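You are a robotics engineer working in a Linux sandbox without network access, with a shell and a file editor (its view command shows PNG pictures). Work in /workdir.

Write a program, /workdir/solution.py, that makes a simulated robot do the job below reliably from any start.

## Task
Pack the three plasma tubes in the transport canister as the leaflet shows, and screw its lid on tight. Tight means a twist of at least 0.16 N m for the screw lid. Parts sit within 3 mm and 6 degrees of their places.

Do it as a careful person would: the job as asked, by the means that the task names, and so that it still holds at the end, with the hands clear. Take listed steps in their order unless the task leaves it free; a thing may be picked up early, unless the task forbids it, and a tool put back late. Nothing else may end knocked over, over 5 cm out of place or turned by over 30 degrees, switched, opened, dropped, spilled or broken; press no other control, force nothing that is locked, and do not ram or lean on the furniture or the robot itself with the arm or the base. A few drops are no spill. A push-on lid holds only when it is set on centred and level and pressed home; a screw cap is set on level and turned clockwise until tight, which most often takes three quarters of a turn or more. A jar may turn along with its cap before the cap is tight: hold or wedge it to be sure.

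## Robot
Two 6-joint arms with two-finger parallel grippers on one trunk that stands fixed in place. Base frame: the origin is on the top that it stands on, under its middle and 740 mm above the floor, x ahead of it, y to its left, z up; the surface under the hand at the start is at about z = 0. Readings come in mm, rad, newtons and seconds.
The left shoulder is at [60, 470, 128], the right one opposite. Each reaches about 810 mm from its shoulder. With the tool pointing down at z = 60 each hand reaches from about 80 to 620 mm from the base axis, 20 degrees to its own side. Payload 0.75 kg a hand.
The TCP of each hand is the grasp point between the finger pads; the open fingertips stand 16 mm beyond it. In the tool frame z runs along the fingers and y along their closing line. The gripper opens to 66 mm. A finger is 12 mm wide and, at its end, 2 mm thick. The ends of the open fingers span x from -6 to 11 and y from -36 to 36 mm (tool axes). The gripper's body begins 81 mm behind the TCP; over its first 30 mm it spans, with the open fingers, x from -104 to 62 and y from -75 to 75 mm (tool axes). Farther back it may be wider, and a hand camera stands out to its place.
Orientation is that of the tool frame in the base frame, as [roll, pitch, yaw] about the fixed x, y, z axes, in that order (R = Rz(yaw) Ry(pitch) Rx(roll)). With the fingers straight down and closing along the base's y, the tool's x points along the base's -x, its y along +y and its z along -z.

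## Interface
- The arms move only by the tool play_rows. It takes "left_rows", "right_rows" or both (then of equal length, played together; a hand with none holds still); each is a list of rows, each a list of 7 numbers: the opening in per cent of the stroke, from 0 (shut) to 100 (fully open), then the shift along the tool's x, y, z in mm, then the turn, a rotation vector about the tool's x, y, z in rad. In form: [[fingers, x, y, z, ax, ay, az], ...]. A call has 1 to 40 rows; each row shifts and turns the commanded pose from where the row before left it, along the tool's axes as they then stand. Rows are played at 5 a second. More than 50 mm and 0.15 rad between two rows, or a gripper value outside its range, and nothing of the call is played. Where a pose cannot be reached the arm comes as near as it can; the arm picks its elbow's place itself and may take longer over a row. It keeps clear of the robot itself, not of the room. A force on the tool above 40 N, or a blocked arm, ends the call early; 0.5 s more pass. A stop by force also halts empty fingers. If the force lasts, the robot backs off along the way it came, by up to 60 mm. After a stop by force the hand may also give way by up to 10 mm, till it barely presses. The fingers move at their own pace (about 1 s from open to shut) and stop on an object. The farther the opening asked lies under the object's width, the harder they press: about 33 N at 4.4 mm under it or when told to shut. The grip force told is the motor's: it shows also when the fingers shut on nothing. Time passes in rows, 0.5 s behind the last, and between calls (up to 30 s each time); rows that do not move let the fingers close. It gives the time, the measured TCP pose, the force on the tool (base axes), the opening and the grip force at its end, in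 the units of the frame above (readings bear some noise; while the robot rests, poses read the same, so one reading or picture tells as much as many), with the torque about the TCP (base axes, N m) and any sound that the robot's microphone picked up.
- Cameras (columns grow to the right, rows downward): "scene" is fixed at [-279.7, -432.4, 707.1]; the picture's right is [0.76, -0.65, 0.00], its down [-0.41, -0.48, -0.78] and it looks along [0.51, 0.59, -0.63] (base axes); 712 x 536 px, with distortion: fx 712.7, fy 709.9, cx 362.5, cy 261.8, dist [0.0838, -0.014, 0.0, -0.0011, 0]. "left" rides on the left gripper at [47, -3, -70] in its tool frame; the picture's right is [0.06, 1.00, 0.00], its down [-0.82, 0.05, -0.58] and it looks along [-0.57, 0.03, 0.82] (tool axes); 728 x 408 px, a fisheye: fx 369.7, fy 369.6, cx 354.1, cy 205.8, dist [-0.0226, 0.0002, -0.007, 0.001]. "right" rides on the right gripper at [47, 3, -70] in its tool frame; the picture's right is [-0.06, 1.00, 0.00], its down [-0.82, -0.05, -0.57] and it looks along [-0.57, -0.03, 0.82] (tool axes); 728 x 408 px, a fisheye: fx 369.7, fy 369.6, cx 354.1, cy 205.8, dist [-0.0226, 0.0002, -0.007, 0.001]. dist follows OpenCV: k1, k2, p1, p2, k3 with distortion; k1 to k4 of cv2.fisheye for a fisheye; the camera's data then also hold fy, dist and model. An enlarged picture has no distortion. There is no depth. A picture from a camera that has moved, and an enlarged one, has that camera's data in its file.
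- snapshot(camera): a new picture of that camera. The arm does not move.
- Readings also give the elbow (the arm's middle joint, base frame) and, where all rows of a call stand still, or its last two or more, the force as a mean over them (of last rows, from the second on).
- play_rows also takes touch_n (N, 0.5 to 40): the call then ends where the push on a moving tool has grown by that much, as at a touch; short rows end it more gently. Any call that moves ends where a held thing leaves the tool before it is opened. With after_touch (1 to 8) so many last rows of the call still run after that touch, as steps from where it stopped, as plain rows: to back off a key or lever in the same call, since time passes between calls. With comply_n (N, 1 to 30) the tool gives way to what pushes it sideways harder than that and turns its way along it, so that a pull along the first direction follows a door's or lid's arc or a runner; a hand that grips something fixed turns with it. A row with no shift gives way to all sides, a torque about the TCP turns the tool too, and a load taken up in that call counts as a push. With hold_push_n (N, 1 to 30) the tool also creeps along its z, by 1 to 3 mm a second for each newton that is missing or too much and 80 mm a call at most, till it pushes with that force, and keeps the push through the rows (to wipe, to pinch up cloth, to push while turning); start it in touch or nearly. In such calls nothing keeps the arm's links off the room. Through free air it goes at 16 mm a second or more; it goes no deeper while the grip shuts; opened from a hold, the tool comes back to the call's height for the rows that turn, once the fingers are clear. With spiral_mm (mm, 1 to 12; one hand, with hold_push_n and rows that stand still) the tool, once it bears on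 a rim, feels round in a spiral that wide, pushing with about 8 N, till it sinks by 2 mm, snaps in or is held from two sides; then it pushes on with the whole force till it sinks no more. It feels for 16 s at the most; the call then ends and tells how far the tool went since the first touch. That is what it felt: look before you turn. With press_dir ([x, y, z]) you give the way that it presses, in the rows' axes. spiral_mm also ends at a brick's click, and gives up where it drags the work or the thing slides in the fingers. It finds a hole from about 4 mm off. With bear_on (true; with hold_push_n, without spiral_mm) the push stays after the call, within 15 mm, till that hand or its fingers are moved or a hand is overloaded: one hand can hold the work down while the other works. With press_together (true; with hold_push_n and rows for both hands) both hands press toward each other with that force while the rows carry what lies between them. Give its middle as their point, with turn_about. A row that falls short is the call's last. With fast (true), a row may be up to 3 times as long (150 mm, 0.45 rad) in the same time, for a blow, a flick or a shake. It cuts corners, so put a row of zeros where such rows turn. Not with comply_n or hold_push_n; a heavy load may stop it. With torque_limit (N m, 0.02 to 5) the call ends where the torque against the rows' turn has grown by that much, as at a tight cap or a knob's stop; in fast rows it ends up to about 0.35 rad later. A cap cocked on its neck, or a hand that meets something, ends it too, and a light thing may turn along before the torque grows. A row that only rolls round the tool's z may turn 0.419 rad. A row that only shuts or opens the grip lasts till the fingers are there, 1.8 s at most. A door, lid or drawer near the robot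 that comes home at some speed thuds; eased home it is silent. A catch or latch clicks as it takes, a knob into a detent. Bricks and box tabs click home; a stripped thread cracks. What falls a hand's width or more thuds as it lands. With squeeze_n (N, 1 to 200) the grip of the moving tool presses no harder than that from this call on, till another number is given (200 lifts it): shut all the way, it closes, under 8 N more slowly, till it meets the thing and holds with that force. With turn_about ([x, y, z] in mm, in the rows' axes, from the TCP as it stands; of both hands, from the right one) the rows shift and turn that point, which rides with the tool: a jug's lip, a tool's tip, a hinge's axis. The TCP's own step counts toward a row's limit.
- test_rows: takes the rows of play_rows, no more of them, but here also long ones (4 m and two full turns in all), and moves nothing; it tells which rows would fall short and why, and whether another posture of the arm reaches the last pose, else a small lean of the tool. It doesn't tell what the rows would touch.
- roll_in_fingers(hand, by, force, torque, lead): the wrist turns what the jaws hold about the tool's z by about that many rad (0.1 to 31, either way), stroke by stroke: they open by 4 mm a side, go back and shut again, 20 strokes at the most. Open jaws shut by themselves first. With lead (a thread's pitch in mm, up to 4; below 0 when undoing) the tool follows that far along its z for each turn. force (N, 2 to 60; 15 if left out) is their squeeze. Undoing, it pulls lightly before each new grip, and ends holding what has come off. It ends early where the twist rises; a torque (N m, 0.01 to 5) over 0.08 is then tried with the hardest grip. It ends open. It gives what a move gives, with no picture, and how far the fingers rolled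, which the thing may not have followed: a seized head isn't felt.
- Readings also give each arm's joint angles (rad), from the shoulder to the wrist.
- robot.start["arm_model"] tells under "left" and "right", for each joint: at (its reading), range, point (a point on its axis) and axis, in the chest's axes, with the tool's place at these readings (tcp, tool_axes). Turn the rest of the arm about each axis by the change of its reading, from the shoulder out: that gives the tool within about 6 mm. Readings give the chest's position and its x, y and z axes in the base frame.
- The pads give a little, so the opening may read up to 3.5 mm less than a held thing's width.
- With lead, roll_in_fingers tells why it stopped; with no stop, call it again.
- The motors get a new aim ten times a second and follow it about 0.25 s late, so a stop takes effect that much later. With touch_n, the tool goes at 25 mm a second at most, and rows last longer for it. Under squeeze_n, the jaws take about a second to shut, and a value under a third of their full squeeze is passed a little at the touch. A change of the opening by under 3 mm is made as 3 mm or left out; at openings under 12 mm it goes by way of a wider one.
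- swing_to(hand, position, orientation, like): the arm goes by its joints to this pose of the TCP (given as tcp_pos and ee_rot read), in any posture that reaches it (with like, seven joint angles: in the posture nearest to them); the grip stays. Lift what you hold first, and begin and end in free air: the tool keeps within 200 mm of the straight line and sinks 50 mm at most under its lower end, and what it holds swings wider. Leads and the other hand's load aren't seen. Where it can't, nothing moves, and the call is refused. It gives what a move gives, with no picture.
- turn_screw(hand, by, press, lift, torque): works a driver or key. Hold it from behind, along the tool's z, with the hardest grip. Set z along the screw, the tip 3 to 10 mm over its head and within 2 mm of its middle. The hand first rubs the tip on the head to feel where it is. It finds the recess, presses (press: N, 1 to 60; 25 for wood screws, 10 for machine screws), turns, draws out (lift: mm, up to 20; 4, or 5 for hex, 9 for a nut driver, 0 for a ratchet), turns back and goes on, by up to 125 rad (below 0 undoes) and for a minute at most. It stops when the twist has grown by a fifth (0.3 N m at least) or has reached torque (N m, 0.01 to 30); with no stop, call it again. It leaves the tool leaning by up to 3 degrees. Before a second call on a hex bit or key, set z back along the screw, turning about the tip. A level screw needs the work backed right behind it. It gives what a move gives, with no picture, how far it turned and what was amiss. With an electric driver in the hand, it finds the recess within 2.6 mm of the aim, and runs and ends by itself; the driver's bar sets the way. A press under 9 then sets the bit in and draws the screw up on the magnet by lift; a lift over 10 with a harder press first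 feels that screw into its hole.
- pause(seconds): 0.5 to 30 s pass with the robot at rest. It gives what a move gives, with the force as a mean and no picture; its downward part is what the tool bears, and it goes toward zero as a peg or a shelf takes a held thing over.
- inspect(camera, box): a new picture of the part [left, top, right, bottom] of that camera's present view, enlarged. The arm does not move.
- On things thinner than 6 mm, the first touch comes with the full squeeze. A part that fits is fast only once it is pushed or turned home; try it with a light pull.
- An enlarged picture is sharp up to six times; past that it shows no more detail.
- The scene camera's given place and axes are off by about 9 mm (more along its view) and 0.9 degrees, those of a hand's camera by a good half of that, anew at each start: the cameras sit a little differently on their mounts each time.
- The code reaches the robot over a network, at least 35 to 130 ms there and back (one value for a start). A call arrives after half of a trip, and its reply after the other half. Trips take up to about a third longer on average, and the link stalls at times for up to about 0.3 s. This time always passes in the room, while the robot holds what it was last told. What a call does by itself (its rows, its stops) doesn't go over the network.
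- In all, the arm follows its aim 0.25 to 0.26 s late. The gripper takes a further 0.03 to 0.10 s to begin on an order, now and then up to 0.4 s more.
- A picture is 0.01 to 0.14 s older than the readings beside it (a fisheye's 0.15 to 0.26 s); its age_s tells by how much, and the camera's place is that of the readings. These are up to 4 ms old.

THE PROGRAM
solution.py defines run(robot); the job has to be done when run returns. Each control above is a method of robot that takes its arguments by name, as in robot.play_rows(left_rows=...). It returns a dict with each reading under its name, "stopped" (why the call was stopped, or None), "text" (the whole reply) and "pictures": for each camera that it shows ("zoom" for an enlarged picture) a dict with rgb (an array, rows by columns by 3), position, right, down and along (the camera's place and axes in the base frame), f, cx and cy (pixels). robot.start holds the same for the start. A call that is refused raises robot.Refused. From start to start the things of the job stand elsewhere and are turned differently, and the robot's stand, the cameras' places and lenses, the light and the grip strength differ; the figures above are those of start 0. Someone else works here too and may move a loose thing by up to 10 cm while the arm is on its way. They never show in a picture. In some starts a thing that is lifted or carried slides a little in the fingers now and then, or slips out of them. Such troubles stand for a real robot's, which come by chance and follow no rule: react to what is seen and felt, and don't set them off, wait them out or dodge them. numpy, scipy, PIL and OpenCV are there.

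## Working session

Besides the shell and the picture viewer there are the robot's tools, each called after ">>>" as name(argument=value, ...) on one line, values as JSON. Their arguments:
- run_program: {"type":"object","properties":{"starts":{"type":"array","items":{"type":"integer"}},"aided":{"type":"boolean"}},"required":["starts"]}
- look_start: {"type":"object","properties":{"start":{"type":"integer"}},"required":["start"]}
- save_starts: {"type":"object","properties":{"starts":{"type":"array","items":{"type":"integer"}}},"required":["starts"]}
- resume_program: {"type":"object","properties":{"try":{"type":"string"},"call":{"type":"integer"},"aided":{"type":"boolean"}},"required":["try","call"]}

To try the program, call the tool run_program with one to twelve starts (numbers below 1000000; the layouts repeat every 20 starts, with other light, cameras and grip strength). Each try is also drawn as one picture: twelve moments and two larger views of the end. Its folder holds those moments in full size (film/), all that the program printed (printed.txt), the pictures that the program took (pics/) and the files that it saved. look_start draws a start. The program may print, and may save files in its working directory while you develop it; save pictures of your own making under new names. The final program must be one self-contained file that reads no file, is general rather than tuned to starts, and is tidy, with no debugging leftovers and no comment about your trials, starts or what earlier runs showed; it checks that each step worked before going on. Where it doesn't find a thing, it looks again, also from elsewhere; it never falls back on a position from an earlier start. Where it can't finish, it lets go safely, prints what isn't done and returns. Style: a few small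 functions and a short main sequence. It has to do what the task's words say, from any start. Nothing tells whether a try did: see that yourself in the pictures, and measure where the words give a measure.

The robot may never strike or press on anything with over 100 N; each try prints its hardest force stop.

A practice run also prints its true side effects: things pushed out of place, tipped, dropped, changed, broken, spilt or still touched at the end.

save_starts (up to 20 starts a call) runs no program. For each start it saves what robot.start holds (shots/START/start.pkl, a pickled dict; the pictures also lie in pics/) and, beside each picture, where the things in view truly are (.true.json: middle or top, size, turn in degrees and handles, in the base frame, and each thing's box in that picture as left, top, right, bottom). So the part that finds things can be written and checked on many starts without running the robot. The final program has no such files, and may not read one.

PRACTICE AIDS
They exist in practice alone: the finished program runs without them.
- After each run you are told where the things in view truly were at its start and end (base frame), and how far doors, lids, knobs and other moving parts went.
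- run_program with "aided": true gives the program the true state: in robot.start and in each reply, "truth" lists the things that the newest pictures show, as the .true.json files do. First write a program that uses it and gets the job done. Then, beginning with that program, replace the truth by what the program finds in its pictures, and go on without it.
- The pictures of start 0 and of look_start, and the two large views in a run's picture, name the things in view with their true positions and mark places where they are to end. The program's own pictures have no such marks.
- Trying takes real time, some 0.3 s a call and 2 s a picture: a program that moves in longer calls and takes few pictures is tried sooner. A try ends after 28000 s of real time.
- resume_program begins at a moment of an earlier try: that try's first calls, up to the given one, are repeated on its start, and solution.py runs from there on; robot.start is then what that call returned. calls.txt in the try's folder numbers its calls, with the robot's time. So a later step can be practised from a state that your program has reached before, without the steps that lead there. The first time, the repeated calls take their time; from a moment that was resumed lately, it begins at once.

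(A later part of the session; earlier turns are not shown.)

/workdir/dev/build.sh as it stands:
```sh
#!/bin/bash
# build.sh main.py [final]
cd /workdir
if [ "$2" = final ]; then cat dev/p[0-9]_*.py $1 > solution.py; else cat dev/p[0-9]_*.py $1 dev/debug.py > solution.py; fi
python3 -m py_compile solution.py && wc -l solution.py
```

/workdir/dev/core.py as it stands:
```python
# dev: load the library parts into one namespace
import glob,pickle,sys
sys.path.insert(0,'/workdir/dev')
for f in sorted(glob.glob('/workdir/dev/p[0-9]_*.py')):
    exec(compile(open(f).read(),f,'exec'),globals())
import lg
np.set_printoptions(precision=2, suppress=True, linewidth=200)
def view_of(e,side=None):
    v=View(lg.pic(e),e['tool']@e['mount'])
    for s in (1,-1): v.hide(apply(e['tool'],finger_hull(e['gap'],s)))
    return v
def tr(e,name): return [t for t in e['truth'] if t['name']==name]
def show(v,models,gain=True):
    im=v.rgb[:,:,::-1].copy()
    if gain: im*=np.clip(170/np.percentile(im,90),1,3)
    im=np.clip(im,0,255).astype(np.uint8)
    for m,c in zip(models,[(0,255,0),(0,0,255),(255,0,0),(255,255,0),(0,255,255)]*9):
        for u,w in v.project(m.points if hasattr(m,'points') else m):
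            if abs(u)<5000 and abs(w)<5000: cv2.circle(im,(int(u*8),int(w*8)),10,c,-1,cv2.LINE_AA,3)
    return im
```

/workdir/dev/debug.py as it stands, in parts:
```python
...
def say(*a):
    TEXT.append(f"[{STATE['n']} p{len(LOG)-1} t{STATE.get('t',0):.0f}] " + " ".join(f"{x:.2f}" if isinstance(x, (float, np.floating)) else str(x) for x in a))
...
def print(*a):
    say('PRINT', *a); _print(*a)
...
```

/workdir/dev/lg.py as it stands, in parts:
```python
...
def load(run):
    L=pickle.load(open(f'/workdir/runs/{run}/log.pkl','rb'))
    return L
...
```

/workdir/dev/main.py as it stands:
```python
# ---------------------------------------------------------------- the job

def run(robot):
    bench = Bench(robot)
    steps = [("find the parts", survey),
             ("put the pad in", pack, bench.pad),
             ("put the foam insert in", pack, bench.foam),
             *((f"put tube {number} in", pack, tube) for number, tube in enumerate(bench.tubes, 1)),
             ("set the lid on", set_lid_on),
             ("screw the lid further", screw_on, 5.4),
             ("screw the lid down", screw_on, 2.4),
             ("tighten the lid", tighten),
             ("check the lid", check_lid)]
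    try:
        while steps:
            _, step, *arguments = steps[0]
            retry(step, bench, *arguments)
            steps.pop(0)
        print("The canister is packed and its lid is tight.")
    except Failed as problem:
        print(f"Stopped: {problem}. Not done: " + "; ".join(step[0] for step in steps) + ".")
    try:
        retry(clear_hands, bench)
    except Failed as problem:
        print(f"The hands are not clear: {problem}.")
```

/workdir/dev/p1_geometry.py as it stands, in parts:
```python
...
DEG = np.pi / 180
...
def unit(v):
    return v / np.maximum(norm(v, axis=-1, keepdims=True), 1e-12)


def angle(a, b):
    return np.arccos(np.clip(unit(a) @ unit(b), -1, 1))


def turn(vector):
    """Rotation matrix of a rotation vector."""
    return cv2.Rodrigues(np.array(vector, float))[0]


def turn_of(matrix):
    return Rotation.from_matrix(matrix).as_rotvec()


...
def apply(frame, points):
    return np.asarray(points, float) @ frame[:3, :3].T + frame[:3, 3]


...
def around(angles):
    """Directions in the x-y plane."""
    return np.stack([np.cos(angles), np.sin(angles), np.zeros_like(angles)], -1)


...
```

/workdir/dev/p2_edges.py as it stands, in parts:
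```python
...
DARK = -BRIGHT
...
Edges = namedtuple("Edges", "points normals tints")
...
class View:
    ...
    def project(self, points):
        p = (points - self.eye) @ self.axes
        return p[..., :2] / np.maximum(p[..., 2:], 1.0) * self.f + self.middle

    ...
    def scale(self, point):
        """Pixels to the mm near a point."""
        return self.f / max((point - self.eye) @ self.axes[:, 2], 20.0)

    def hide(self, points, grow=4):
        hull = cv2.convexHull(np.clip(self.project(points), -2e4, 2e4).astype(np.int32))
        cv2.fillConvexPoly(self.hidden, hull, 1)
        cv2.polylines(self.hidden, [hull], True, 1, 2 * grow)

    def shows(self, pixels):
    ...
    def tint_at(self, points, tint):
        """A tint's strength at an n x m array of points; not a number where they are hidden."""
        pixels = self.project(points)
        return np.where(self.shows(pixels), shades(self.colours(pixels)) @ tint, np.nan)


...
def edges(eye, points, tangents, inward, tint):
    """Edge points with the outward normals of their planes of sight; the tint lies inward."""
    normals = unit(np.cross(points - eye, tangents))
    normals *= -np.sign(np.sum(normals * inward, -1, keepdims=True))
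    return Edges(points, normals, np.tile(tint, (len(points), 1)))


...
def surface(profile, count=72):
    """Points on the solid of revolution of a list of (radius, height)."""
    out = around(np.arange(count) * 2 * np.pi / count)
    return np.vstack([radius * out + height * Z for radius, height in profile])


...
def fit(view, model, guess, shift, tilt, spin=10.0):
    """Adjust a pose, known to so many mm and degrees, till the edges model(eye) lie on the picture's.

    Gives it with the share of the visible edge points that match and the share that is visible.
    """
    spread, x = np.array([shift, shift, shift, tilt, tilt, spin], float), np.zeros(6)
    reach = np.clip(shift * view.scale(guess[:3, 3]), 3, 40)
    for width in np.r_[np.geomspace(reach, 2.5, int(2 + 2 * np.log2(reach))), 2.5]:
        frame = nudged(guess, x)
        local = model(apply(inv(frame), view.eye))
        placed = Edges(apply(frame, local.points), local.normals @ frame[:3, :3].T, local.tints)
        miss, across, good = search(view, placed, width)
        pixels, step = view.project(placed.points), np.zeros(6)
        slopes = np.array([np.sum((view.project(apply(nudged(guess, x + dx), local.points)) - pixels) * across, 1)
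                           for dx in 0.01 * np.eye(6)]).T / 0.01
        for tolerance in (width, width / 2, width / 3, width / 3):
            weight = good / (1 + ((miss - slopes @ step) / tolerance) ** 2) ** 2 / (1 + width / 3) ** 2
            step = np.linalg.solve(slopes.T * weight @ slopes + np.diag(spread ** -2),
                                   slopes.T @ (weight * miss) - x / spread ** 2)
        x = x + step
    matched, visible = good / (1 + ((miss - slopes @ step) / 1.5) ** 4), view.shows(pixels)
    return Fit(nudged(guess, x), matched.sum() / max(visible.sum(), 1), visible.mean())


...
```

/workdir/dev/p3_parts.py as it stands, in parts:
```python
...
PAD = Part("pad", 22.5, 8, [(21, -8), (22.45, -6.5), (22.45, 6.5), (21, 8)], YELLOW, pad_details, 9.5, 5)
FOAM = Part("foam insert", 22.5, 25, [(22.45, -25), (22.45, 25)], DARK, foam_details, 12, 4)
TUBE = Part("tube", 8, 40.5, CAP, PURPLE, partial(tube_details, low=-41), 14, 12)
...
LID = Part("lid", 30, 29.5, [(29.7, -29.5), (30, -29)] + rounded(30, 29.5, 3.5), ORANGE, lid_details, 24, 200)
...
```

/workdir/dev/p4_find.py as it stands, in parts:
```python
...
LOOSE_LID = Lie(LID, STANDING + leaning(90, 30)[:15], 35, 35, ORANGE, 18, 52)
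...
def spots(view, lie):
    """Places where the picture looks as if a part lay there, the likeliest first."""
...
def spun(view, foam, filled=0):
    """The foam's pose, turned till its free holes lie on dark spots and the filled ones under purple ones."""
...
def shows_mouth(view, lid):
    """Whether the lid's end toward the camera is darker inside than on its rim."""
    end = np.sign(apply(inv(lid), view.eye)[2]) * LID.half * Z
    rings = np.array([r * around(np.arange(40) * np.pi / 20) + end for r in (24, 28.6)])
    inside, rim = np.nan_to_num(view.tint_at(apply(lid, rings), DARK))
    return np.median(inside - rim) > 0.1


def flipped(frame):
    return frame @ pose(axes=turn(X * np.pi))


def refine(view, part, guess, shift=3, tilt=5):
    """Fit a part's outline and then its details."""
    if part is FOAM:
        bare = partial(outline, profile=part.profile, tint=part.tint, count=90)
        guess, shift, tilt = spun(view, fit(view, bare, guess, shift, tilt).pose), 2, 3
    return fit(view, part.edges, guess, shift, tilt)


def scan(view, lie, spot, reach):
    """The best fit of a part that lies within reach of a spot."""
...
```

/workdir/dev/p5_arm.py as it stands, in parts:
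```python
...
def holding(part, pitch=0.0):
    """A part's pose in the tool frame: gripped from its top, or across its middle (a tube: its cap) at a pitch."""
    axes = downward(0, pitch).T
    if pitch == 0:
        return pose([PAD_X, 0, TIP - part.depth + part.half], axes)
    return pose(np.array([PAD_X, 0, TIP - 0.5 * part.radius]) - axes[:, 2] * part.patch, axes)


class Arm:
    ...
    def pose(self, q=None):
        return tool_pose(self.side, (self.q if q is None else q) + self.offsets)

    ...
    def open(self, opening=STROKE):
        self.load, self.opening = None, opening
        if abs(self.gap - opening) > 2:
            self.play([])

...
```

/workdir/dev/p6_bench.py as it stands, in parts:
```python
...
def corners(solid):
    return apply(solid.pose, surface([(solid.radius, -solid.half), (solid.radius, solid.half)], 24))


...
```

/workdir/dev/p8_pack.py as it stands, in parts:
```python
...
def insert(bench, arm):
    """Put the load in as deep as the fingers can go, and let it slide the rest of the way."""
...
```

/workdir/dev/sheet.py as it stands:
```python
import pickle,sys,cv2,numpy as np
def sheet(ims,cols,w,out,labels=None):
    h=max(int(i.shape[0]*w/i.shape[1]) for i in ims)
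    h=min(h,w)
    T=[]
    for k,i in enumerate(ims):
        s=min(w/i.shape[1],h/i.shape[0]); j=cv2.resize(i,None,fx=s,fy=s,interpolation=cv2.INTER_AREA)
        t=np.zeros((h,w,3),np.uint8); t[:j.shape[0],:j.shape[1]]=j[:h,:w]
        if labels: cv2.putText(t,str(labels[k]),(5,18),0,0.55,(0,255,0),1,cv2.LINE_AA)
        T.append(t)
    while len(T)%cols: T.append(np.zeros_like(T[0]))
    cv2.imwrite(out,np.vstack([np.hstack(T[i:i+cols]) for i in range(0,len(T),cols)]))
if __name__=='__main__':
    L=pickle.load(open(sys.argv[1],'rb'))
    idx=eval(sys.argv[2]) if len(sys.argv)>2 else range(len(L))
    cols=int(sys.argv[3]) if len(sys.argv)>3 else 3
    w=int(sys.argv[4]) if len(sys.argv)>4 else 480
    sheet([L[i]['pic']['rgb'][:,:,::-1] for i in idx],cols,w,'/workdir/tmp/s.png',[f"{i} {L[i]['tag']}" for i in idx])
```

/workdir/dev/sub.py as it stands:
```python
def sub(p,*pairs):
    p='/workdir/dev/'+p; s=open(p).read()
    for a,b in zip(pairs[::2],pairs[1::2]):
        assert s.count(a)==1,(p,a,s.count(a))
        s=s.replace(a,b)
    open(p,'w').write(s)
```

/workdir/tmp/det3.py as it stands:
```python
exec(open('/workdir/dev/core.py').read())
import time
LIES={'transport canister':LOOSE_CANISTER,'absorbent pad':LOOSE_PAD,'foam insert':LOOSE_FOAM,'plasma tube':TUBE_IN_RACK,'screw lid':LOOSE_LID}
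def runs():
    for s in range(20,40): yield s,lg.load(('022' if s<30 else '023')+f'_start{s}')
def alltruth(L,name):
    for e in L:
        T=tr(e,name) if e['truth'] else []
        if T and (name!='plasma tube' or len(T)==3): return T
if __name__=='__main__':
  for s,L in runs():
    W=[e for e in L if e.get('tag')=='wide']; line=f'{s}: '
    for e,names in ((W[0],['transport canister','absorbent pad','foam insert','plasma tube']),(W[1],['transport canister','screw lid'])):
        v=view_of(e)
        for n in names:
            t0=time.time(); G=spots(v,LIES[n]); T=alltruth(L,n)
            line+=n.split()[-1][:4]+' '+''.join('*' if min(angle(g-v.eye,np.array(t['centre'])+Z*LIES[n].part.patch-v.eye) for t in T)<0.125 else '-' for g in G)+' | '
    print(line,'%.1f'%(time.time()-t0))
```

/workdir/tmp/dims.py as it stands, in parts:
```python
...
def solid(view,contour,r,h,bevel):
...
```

```bash
cd /workdir && wc -l dev/p[0-9]* dev/main.py | tail -11; cut -c1-200 runs/024_start36/say.txt; python3 dev/lg.py 024_start36 "range(19,43)" 6 260 1
```

```text
  142 dev/p1_geometry.py
  165 dev/p2_edges.py
   73 dev/p3_parts.py
   94 dev/p4_find.py
  235 dev/p5_arm.py
  242 dev/p6_bench.py
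  215 dev/p7_handle.py
  290 dev/p8_pack.py
   25 dev/main.py
 1481 total
[0 p-1 t0] STEP survey
[0 p-1 t0] STEP find_mount
[2 p0 t4] mount left 0.98
[2 p0 t4] STEP find_mount
[4 p1 t9] mount right 1.00
[4 p1 t9] STEP calibrate
[10 p3 t20]   see canister [137.6  -0.6  30.1] ax[0.02 0.   1.  ] 0.98 1.00  T[140.0, 2.0, 31.0] t0 y-104.0
[12 p4 t23]   see canister [140.5   1.1  30.3] ax[ 0.03 -0.01  1.  ] 0.91 1.00  T[140.0, 2.0, 31.0] t0 y-104.0
[14 p5 t26]   see canister [147.9  -3.   33.2] ax[-0.01 -0.01  1.  ] 0.85 1.00  T[140.0, 2.0, 31.0] t0 y-104.0
[16 p6 t28]   see canister [142.5  -0.1  30.9] ax[0. 0. 1.] 0.93 1.00  T[140.0, 2.0, 31.0] t0 y-104.0
[18 p7 t34]   see canister [143.4   1.7  29.9] ax[ 0.   -0.01  1.  ] 0.90 1.00  T[140.0, 2.0, 31.0] t0 y-104.0
[20 p8 t38]   see canister [144.2   2.4  30. ] ax[-0.01 -0.    1.  ] 0.83 1.00  T[140.0, 2.0, 31.0] t0 y-104.0
[22 p9 t42]   see canister [143.8   0.8  28.7] ax[-0.   -0.01  1.  ] 0.94 1.00  T[140.0, 2.0, 31.0] t0 y-104.0
[24 p10 t45]   see canister [143.6   0.7  28. ] ax[-0. -0.  1.] 0.84 1.00  T[140.0, 2.0, 31.0] t0 y-104.0
[24 p10 t45] calib right [ 0.    0.1   0.2  -1.12 -0.35 -2.43] [143.35   0.66  28.66]
[28 p12 t51]   see lid [  89.9 -222.3   37.3] ax[-0.02  0.   -1.  ] 0.63 1.00 FLIP T[89.0, -220.0, 41.0] t0 y-30.0
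[30 p13 t54] STEP calibrate
[35 p15 t66]   see canister [102. -76.  31.] ax[0. 0. 1.] 0.00 0.00  T[140.0, 2.0, 31.0] t0 y-104.0
[37 p16 t70]   see canister [281.4 224.4  27.3] ax[-0.05  0.03  1.  ] 0.38 1.00  T[140.0, 2.0, 31.0] t0 y-104.0
[41 p18 t77]   see canister [149.2   0.5  29.6] ax[-0.06 -0.02  1.  ] 0.97 1.00  T[140.0, 2.0, 31.0] t0 y-104.0
[44 p19 t81]   see canister [143.9  -1.3  30.4] ax[-0.06 -0.01  1.  ] 0.91 1.00  T[140.0, 2.0, 31.0] t0 y-104.0
[46 p20 t84]   see canister [128.4  -6.1  32.1] ax[0.   0.01 1.  ] 0.86 1.00  T[140.0, 2.0, 31.0] t0 y-104.0
[48 p21 t86]   see canister [125.7  -6.3  31.1] ax[0.01 0.01 1.  ] 0.96 1.00  T[140.0, 2.0, 31.0] t0 y-104.0
[50 p22 t92]   see canister [128.4  -4.5  28.8] ax[-0.   -0.01  1.  ] 0.86 1.00  T[140.0, 2.0, 31.0] t0 y-104.0
[52 p23 t95]   see canister [126.8  -5.7  29. ] ax[ 0.   -0.01  1.  ] 0.80 1.00  T[140.0, 2.0, 31.0] t0 y-104.0
[54 p24 t99]   see canister [127.3  -2.5  28.1] ax[ 0.   -0.01  1.  ] 0.90 1.00  T[140.0, 2.0, 31.0] t0 y-104.0
[56 p25 t103]   see canister [125.4  -4.1  27.5] ax[ 0.01 -0.    1.  ] 0.82 1.00  T[140.0, 2.0, 31.0] t0 y-104.0
[56 p25 t103] calib left [ 0.    0.03  0.6   4.26 -0.33  0.05] [126.7   -3.49  28.31]
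[60 p27 t109]   see tube [ 83.4 155.2  48.4] ax[ 0.03 -0.01  1.  ] 0.92 1.00  T[95.0, 160.0, 51.0] t0 y-82.0
[62 p28 t111]   see tube [122.8 160.1  48.6] ax[ 0.05 -0.    1.  ] 0.93 0.97  T[135.0, 165.0, 51.0] t0 y-82.0
[64 p29 t112]   see tube [162.7 164.5  47.5] ax[0.06 0.   1.  ] 0.94 0.96  T[174.0, 171.0, 51.0] t0 y-82.0
[66 p30 t115]   see pad [ 74.9 225.1  16.7] ax[ 0.01 -0.    1.  ] 0.91 1.00  T[85.0, 229.0, 18.0] t0 y-82.0
[68 p31 t120]   see foam insert [259.5 226.1  24.5] ax[-0.02 -0.01  1.  ] 0.94 1.00  T[269.0, 235.0, 25.0] t0 y-66.0
[70 p32 t122] STEP pad pack
[74 p33 t128]   see pad [ 76.8 225.8  16.1] ax[0.01 0.   1.  ] 0.87 1.00  T[85.0, 229.0, 18.0] t0 y-82.0
[78 p33 t134]   gripped left pad gap 42.70 cost 2.20 bend 1 off [ 0.75  0.23 -0.15] q [ 1.49 -0.11  2.41 -0.06  0.83  0.2 ]
[83 p34 t141]   load [ 3.3  0.1 18.1] ax[ 0.03 -0.01 -1.  ] 0.97 0.83 gap 42.30
[84 p35 t141]   see canister [126.3  -2.9  27.7] ax[-0.  0.  1.] 0.92 0.90  T[140.0, 2.0, 31.0] t0 y-104.0
[90 p35 t148]   hover [ 0.41 -0.19 11.43]
[91 p35 t149]   lowered [ 0.11 -0.13  0.54] [1.7, -4.2, 5.3]
[97 p36 t154]   see canister [126.3  -1.3  28.5] ax[ 0.   -0.01  1.  ] 0.95 1.00  T[140.0, 2.0, 31.0] t0 y-104.0
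[98 p37 t154]   excess pad 2.00 T[140.0, 2.0, 12.0] t0 y-68.0
[98 p37 t154] STEP foam insert pack
[102 p38 t162]   see foam insert [262.6 227.1  23.6] ax[0.01 0.   1.  ] 0.94 1.00  T[269.0, 235.0, 25.0] t0 y-66.0
[108 p38 t169]   gripped left foam insert gap 42.00 cost 1.73 bend 1 off [-0.25  0.24 -1.83] q [ 0.88  0.04  2.14 -0.07  0.96 -2.14]
[112 p39 t176]   load [ 3.5  0.  29. ] ax[ 0.  0. -1.] 0.40 0.81 gap 38.10
[112 p39 t176] PRINT the foam insert is not seen in the fingers; trying again
[114 p40 t177]   load [ 3.5  0.  29. ] ax[ 0.  0. -1.] 0.35 0.82 gap 38.10
[114 p40 t177] PRINT the foam insert is not seen in the fingers; trying again
[117 p41 t179]   load [ 3.5  0.  29. ] ax[ 0.  0. -1.] 0.39 0.81 gap 38.10
[117 p41 t179] PRINT the foam insert is not seen in the fingers; trying again
[119 p42 t180]   load [ 3.5  0.  29. ] ax[ 0.  0. -1.] 0.41 0.82 gap 38.10
[119 p42 t180] PRINT the foam insert is not seen in the fingers; trying again
[122 p43 t182]   load [ 3.5  0.  29. ] ax[ 0.  0. -1.] 0.39 0.83 gap 38.10
[122 p43 t182] PRINT Stopped: the foam insert is not seen in the fingers. Not done: put the foam insert in; put tube 1 in; put tube 2 in; put tube 3 in; set the lid on; screw the lid further; screw th
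[122 p43 t182] STEP clear_hands
[125 p44 t186]   load [ 3.5  0.  29. ] ax[ 0.  0. -1.] 0.38 0.82 gap 38.10
[128 p44 t190]   stood
[131 p44 t201] END real 207.87
```

View /workdir/tmp/s.png

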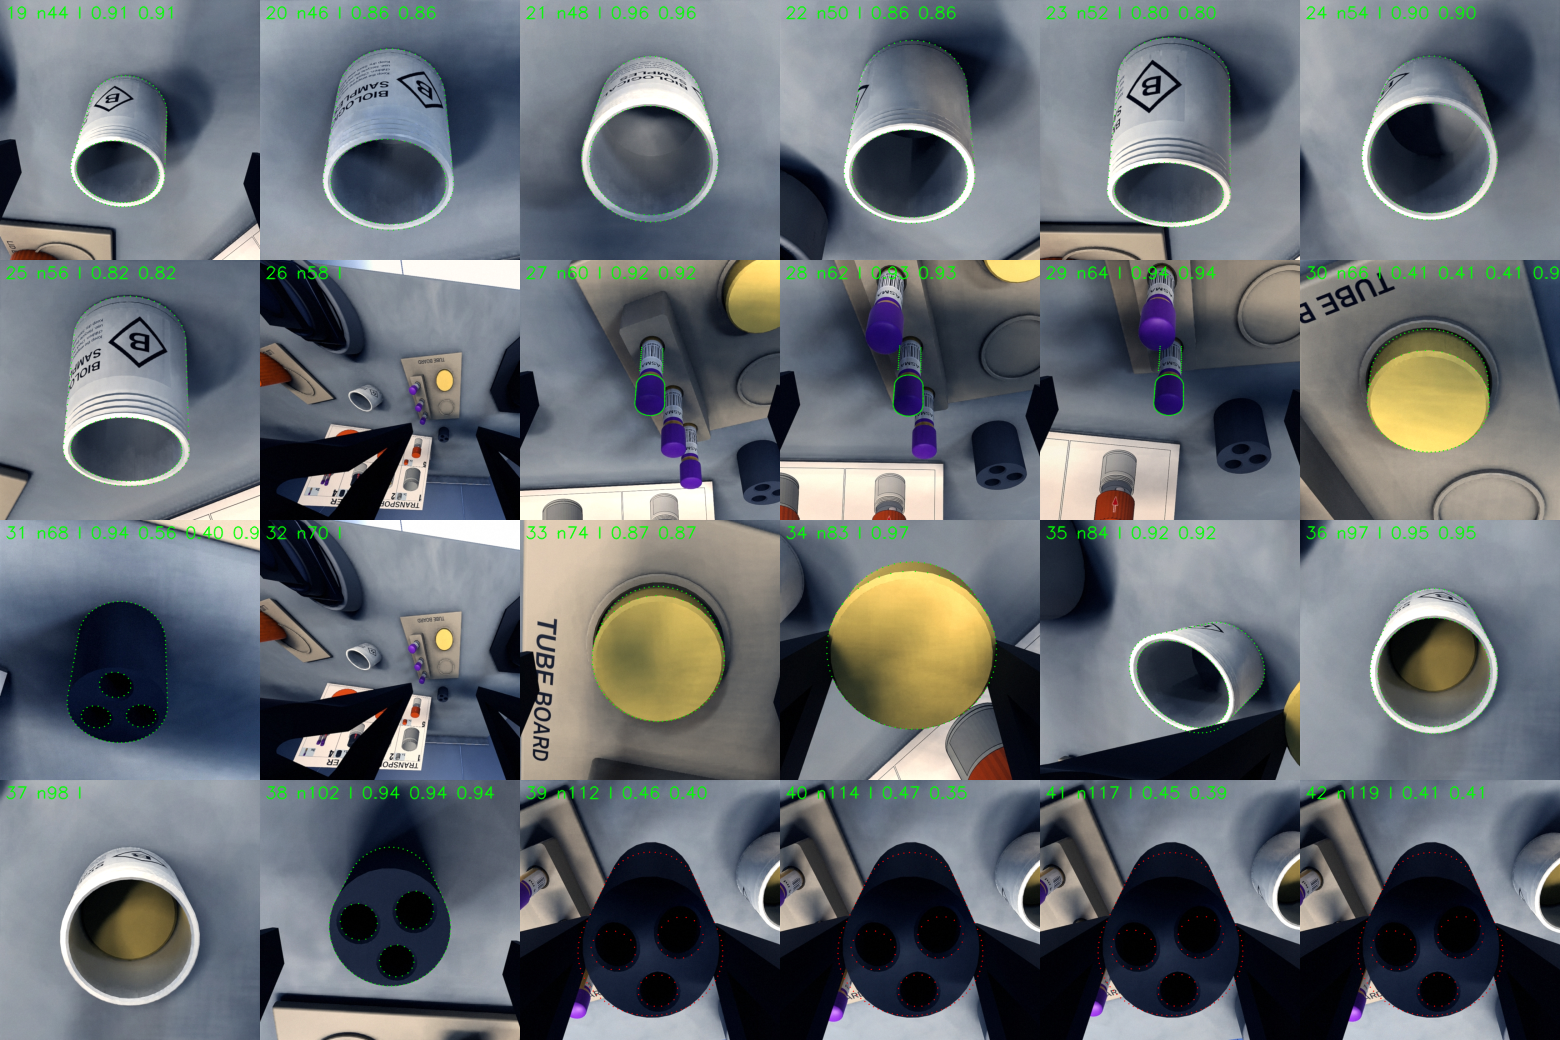

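```bash
cd /workdir && cat > tmp/sq.py <<'E'
exec(open('/workdir/dev/core.py').read())
L=lg.load('024_start36'); e=L[39]; v=view_of(e); g=e['tool']@holding(FOAM)
def model(eye,sx,sy,sp):
    S=np.diag([sx,sy,1]); R=turn(Z*sp); m=FOAM.edges(R.T@inv(S)@eye)
    return Edges(m.points@R.T@S, unit(m.normals@R.T@inv(S)), m.tints)
sp=spun(v,g); a=turn_of((inv(g)@sp)[:3,:3])[2]
for sx in (1,1.03,1.06,1.09):
    print(sx,[ '%.2f'%fit(v,partial(model,sx=sx,sy=sy,sp=a),g,3,5).share for sy in (0.84,0.87,0.9,0.93,0.96)])
for sx,sy in ((1.06,.9),(1.03,.9),(1.06,.87)):
    f=fit(v,partial(model,sx=sx,sy=sy,sp=a),g,3,5); print(inv(e['tool'])@f.pose[:,3], f.share)
E
python3 tmp/sq.py; python3 dev/lg.py 024_start36 "[11,12,14,15]" 4 400 1
```

```text
1 ['0.62', '0.55', '0.45', '0.40', '0.37']
1.03 ['0.54', '0.64', '0.48', '0.43', '0.37']
1.06 ['0.51', '0.61', '0.61', '0.44', '0.41']
1.09 ['0.42', '0.53', '0.62', '0.52', '0.43']
[ 0.89 -0.09 31.98  1.  ] 0.605490988779227
[ 1.7   0.12 30.23  1.  ] 0.4797753756685199
[ 1.75 -0.17 30.45  1.  ] 0.6137383169350943
```

View /workdir/tmp/s.png

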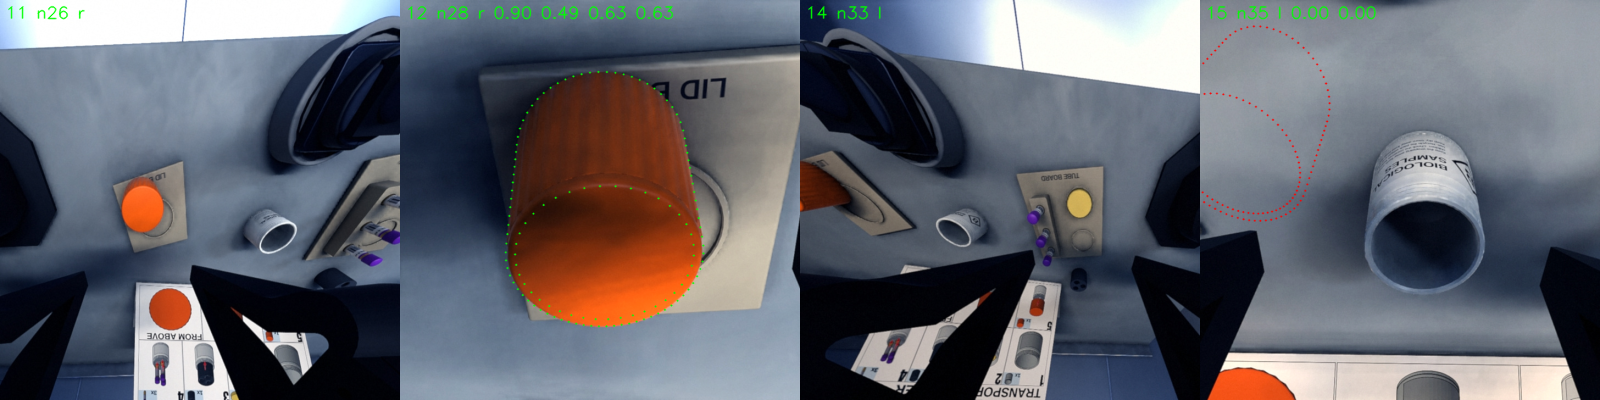

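```bash
cd /workdir && python3 - <<'E'
import sys; sys.path.insert(0,'/workdir/dev')
from sub import sub
sub('p2_edges.py','''        hull = cv2.convexHull(np.clip(self.project(points), -2e4, 2e4).astype(np.int32))
        cv2.fillConvexPoly(self.hidden, hull, 1)
        cv2.polylines(self.hidden, [hull], True, 1, 2 * grow)
''','''        ahead = points[(points - self.eye) @ self.axes[:, 2] > 10]
        if len(ahead):
            hull = cv2.convexHull(np.clip(self.project(ahead), -2e4, 2e4).astype(np.int32))
            cv2.fillConvexPoly(self.hidden, hull, 1)
            cv2.polylines(self.hidden, [hull], True, 1, 2 * grow)
''',
'''    reach = np.clip(shift * view.scale(guess[:3, 3]), 3, 40)
    for width in np.r_[np.geomspace(reach, 2.5, int(2 + 2 * np.log2(reach))), 2.5]:
''','''    scale = view.scale(guess[:3, 3])
    reach, close = np.clip(shift * scale, 3, 40), max(1.5, 0.4 * scale)
    for width in np.r_[np.geomspace(reach, close + 1, int(2 + 2 * np.log2(reach))), close + 1]:
''','((miss - slopes @ step) / 1.5) ** 4','((miss - slopes @ step) / close) ** 4')
sub('p6_bench.py','surface([(solid.radius, -solid.half), (solid.radius, solid.half)], 24))','surface([(solid.radius, z) for z in np.linspace(-solid.half, solid.half, 9)], 24))')
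sub('p3_parts.py','foam_details, 12, 4)','foam_details, 12, 2)')
E
cat > tmp/lidt.py <<'E'
exec(open('/workdir/tmp/det3.py').read().split("if __name__")[0])
def mouth(view,lid,a,b):
    end = np.sign(apply(inv(lid), view.eye)[2]) * LID.half * Z
    rings = np.array([r * around(np.arange(40) * np.pi / 20) + end for r in (a, b)])
    inside, rim = np.nan_to_num(view.tint_at(apply(lid, rings), DARK))
    return np.percentile(inside - rim,[30,50,70])
E_=[(s,e,np.array(e['true']['centre']),e['true']['tilt']) for s,L in runs() for e in L if e.get('tag')=='screw lid']
E_.append((36,lg.load('024_start36')[12],np.array([89,-220,40]),0))
right_way_up=lambda v,p,f:f
for s,e,c,t in E_:
    v=view_of(e); G=spots(v,LOOSE_LID); 
    if not len(G): print(s,'none'); continue
    f=scan(v,LOOSE_LID,G[0],16); g=refine(v,LID,flipped(f.pose))
    if apply(inv(f.pose),v.eye)[2]<0: f,g=g,f
    print(s,'tilt',t,'%.0f'%(angle(f.pose[:3,2],Z)/DEG),'closed %.2f open %.2f vis %.2f'%(f.share,g.share,f.visible),'eye %.0f'%(angle(apply(inv(g.pose),v.eye)+29.5*Z,-Z)/DEG),mouth(v,g.pose,26,28.5))
E
python3 tmp/lidt.py
```

```text
20 tilt 180 1 closed 0.98 open 0.97 vis 1.00 eye 40 [0.47 0.6  0.84]
21 tilt 4 5 closed 0.92 open 0.72 vis 1.00 eye 25 [-0.06 -0.05 -0.02]
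22 tilt 10 13 closed 0.97 open 0.72 vis 1.00 eye 36 [-0.04 -0.01  0.03]
23 tilt 21 22 closed 0.97 open 0.67 vis 1.00 eye 56 [0.   0.02 0.05]
24 tilt 8 6 closed 0.95 open 0.69 vis 0.76 eye 17 [-0.07 -0.03 -0.01]
25 tilt 17 19 closed 0.97 open 0.65 vis 0.78 eye 37 [-0.04 -0.02  0.04]
26 tilt 16 19 closed 0.97 open 0.67 vis 1.00 eye 24 [-0.09 -0.06 -0.04]
27 tilt 12 12 closed 0.94 open 0.65 vis 1.00 eye 11 [-0.11 -0.1  -0.08]
28 tilt 90 91 closed 0.87 open 0.98 vis 1.00 eye 76 [0.1  0.62 1.08]
29 tilt 12 6 closed 1.00 open 0.68 vis 0.59 eye 9 [-0.17 -0.11  0.  ]
30 tilt 13 15 closed 0.98 open 0.72 vis 1.00 eye 48 [0.   0.03 0.11]
31 tilt 4 8 closed 0.88 open 0.62 vis 0.61 eye 33 [-0.04 -0.01  0.  ]
32 tilt 4 4 closed 0.94 open 0.73 vis 1.00 eye 29 [-0.    0.02  0.05]
33 tilt 19 22 closed 0.95 open 0.66 vis 1.00 eye 12 [-0.22 -0.17 -0.09]
34 tilt 16 16 closed 0.95 open 0.67 vis 1.00 eye 50 [-0.07 -0.02  0.04]
35 tilt 90 90 closed 0.91 open 0.93 vis 1.00 eye 57 [-0.01  0.25  1.09]
36 tilt 0 2 closed 0.95 open 0.72 vis 1.00 eye 16 [-0.12 -0.09 -0.05]
37 tilt 16 22 closed 0.97 open 0.66 vis 1.00 eye 6 [-0.26 -0.16 -0.11]
38 tilt 6 6 closed 0.94 open 0.67 vis 1.00 eye 33 [-0.04 -0.01  0.02]
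39 none
36 tilt 0 1 closed 0.94 open 0.69 vis 1.00 eye 43 [0.01 0.04 0.07]
```

```bash
cd /workdir && python3 - <<'E'
import sys; sys.path.insert(0,'/workdir/dev')
from sub import sub
sub('p4_find.py','for r in (24, 28.6)])','for r in (26, 28.5)])','return np.median(inside - rim) > 0.1','return np.percentile(inside - rim, 70) > 0.4')
E
dev/build.sh dev/main.py
cat > dev/show.sh <<'E'
#!/bin/bash
# show.sh RUN [from-pattern]: the log without the calibration views
awk -v p="${2:-calib left}" '$0~p{f=1} f' /workdir/runs/$1/say.txt | cut -c1-${3:-170}
E
chmod +x dev/show.sh
```

```text
1567 solution.py
```

>>> run_program(starts=[36], aided=true)

```text
start 36: the program ran to its end; ended at 197 s after 129 calls; force stops 0; side effects: none; picture: runs/025_start36/film.png
truly, at the start (base frame, mm): transport canister middle [140.0, 2.0, 31.0], turned -104.0 degrees; absorbent pad middle [85.0, 229.0, 18.0], turned -82.0 degrees; foam insert middle [269.0, 235.0, 25.0], turned -66.0 degrees; plasma tube middle [95.0, 160.0, 51.0], turned -82.0 degrees; plasma tube middle [135.0, 165.0, 51.0], turned -82.0 degrees; plasma tube middle [174.0, 171.0, 51.0], turned -82.0 degrees; screw lid middle [89.0, -220.0, 41.0], turned -30.0 degrees; canister leaflet middle [383.0, -36.0, 133.0], turned -96.0 degrees; tube board middle [124.0, 204.0, 19.0], turned -82.0 degrees; lid board middle [114.0, -198.0, 7.0], turned -76.0 degrees
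truly, at the end (base frame, mm): transport canister middle [153.0, -2.0, 31.0], turned -104.0 degrees; absorbent pad middle [154.0, -2.0, 12.0], turned -68.0 degrees; foam insert middle [201.0, 92.0, 25.0], turned -63.0 degrees; plasma tube middle [95.0, 160.0, 51.0], turned -82.0 degrees; plasma tube middle [135.0, 165.0, 51.0], turned -82.0 degrees; plasma tube middle [174.0, 171.0, 51.0], turned -82.0 degrees; screw lid middle [89.0, -220.0, 41.0], turned -30.0 degrees; lid board middle [114.0, -198.0, 7.0], turned -76.0 degrees; tube board middle [124.0, 204.0, 19.0], turned -82.0 degrees; canister leaflet middle [383.0, -36.0, 133.0], turned -96.0 degrees
the foam insert caught on the way in; trying again
the foam insert is not seen in the fingers; trying again
the foam insert is not seen in the fingers; trying again
the foam insert is not seen in the fingers; trying again
Stopped: the foam insert is not seen in the fingers. Not done: put the foam insert in; put tube 1 in; put tube 2 in; put tube 3 in; set the lid on; screw the lid further; screw the lid down; tighten the lid; check the lid.
```

```bash
cd /workdir && dev/show.sh 025_start36 "STEP foam" | head -14; python3 - <<'E'
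import pickle,numpy as np
np.set_printoptions(precision=1,suppress=True)
for m in pickle.load(open('/workdir/runs/025_start36/moves.pkl','rb')):
    if 98<=m['n']<=116: print(m['n'],m['at'],m['F'],m['gap'])
E
grep -n "foam" runs/011_start16/say.txt | cut -c1-220 | head -5; grep -A8 "foam insert \[" runs/011_start16/say.txt | cut -c1-200 | head -14;  python3 dev/lg.py 025_start36 "range(34,40)" 6 260 1
```

```text
[89 p34 t139] STEP foam insert pack
[93 p35 t146]   see foam insert [262.1 227.8  23.7] ax[0.01 0.   1.  ] 0.98 1.00  T[269.0, 235.0, 25.0] t0 y-66.0
[97 p35 t152]   gripped left foam insert gap 42.70 cost 1.77 bend 1 off [-1.78 -0.38 -1.23] q [ 0.88  0.03  2.15 -0.06  0.96 -2.14]
[101 p36 t158]   load [-0.2  0.1 34.8] ax[-0.01 -0.   -1.  ] 0.53 0.80 gap 38.10
[102 p37 t158]   see canister [126.   -3.6  28.3] ax[0. 0. 1.] 0.95 1.00  T[140.0, 2.0, 31.0] t0 y-103.0
[105 p37 t162]   hover [ 0.01  0.32 46.04]
[107 p37 t167] PRINT the foam insert caught on the way in; trying again
[111 p38 t172]   load [-0.2  0.1 34.8] ax[-0.01 -0.   -1.  ] 0.42 0.83 gap 39.50
[111 p38 t172] PRINT the foam insert is not seen in the fingers; trying again
[113 p39 t173]   load [-0.2  0.1 34.8] ax[-0.01 -0.   -1.  ] 0.48 0.87 gap 39.50
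[113 p39 t173] PRINT the foam insert is not seen in the fingers; trying again
[115 p40 t174]   load [-0.2  0.1 34.8] ax[-0.01 -0.   -1.  ] 0.42 0.86 gap 39.50
[115 p40 t174] PRINT the foam insert is not seen in the fingers; trying again
[119 p41 t177]   load [-0.2  0.1 34.8] ax[-0.01 -0.   -1.  ] 0.46 0.84 gap 39.50
98 [256.  228.9  71.7] [-0.9, 0.7, -7.3] 37.4
99 [254.3 231.  170.6] [-1.8, -0.4, -7.6] 38.1
100 [157.1  82.9 168.9] [-3.5, 14.0, -5.9] 38.1
103 [128.2  -4.2 163.3] [-2.5, 18.9, -6.5] 38.1
104 [126.1  -4.1 133.6] [-0.3, -3.7, 5.6] 38.1
105 [126.6  -3.4 123.1] [0.9, -4.1, 5.8] 38.1
106 [125.5  -5.3  80.9] [0.6, -3.4, 8.3] 40.2
107 [127.3  -3.3 124.7] [-1.0, 1.9, -8.5] 39.5
108 [127.7  -4.2 172.4] [-0.3, 4.1, -9.1] 39.5
109 [135.9  86.  179.5] [3.4, -15.7, 3.7] 39.5
110 [137.7  86.  172.2] [-0.3, -2.5, 4.8] 39.5
112 [137.5  86.2 171.5] [0.6, -2.2, 5.8] 39.5
114 [137.4  86.  169.7] [2.2, -3.2, 6.2] 39.5
116 [137.2  86.5 181.6] [-0.3, 2.1, -7.2] 39.5
24:[68 p20] foam insert [260.4 228.9  23.7] ax[0.001 0.001 1.   ] 0.59 1.00
33:[85 p25] truth {'name': 'foam insert', 'centre': [136.0, 0.0, 45.0], 'size': [45.0, 45.0, 50.0], 'yaw': -58.0, 'tilt': 0, 'foot_top_z': [20.0, 70.0]} {'name': 'transport canister', 'centre': [136.0, 0.0, 31.0], 'size'
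34:[85 p25] foam [122.8  -3.4  44.6] ax[-0.003 -0.003  1.   ] 0.93
42:[112 p32] truth {'name': 'plasma tube', 'centre': [135.0, 12.0, 61.0], 'size': [16.0, 16.0, 81.0], 'yaw': -114.0, 'tilt': 0, 'foot_top_z': [20.0, 101.0]} {'name': 'transport canister', 'centre': [136.0, 0.0, 31.0], 's
50:[140 p39] truth {'name': 'plasma tube', 'centre': [126.0, -5.0, 61.0], 'size': [16.0, 16.0, 81.0], 'yaw': -173.0, 'tilt': 0, 'foot_top_z': [20.0, 101.0]} {'name': 'transport canister', 'centre': [136.0, 1.0, 31.0], 's
[68 p20] foam insert [260.4 228.9  23.7] ax[0.001 0.001 1.   ] 0.59 1.00
[70 p20] at grasp [ 0.561 -0.012  0.209]
[71 p20] gripped F[-0.2, 0.9, 2.9] T[-0.24, -0.14, 0.02] gap 39.8 g 1.5 at [262.5 226.   53.4]
[72 p20] lifted F[-0.2, 0.9, -8.4] T[-0.22, -0.13, -0.03] gap 37.5 g 2.8 at [262.1 227.   99.4]
[76 p21] in hand [ 3.9 -1.  31.5] ax[ 0.03   0.022 -0.999] d [ 0.402 -0.973  0.524] 0.30 0.83
[77 p22] canister [126.2  -2.1  28. ] ax[ 0.003 -0.001  1.   ] 0.96 0.92
[79 p22] hover [ 0.43   0.51  -0.341] F[0.3, -2.0, 6.1] T[0.27, -0.04, 0.04] gap 37.5 g 3.0 at [129.3  -5.6 119.1]
[81 p23] in [ 1.164 -0.759 -1.607] F[0.2, -3.6, 5.6] T[0.28, -0.05, 0.04] gap 37.5 g 2.9 at [130.1  -6.8  75.8]
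[83 p24] open F[0.8, -5.6, 5.1] T[0.26, 0.08, -0.01] gap 55.5 g 0.1 at [130.8  -6.   75. ]
```

View /workdir/tmp/s.png

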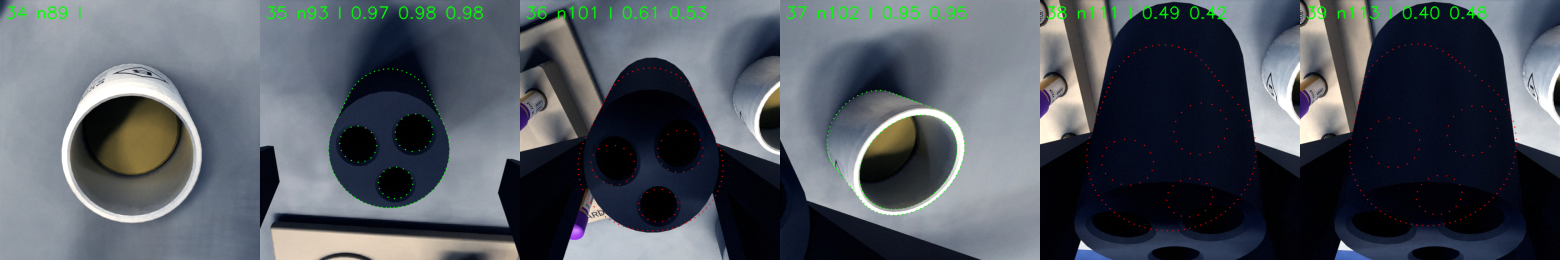

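```bash
cd /workdir && cat > tmp/sq.py <<'E'
exec(open('/workdir/dev/core.py').read())
for run,i in (('024_start36',39),('025_start36',36)):
  L=lg.load(run); e=L[i]; v=view_of(e); g=e['tool']@holding(FOAM)
  def model(eye,S,sp):
    R=turn(Z*sp); m=FOAM.edges(R.T@inv(S)@eye)
    return Edges(m.points@R.T@S, unit(m.normals@R.T@inv(S)), m.tints)
  sp=spun(v,g); a=turn_of((inv(g)@sp)[:3,:3])[2]; out=[]
  for sx in (1,1.03,1.06,1.09):
    for sz in (1,1.03,1.06,1.09):
      for sy in (0.82,0.85,0.88,0.91):
        m=partial(model,S=np.diag([sx,sy,sz]),sp=a); f=fit(v,m,g,3,5); out.append((f.share,sx,sy,sz,(inv(e['tool'])@f.pose)[:3,2:].T.ravel(),f,m))
  out.sort(key=lambda o:-o[0])
  for o in out[:4]: print('%.2f'%o[0],o[1:5])
  f,m=out[0][5:]
  im=show(v,[apply(f.pose,m(apply(inv(f.pose),v.eye)).points)],False).astype(float)
  cv2.imwrite('/workdir/tmp/s.png',(255*(im/255)**0.45).astype(np.uint8))
E
python3 tmp/sq.py
```

```text
0.82 (1.03, 0.88, 1.06, array([ 0.  ,  0.01, -1.  ,  1.87, -0.09, 31.24]))
0.81 (1.03, 0.88, 1.09, array([ 0.01,  0.01, -1.  ,  1.87, -0.1 , 31.85]))
0.81 (1.03, 0.88, 1.03, array([-0.01,  0.01, -1.  ,  1.84, -0.08, 30.7 ]))
0.81 (1.06, 0.91, 1.09, array([ 0.  ,  0.01, -1.  ,  0.67, -0.05, 34.06]))
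0.98 (1.09, 0.91, 1.06, array([-0.  , -0.  , -1.  ,  1.51,  0.21, 35.6 ]))
0.98 (1.09, 0.91, 1.09, array([ 0.  , -0.  , -1.  ,  1.43,  0.22, 36.4 ]))
0.98 (1, 0.85, 1.03, array([ 0.  , -0.  , -1.  ,  4.47,  0.1 , 29.28]))
0.98 (1.09, 0.91, 1.03, array([-0.  , -0.  , -1.  ,  1.6 ,  0.22, 34.78]))
```

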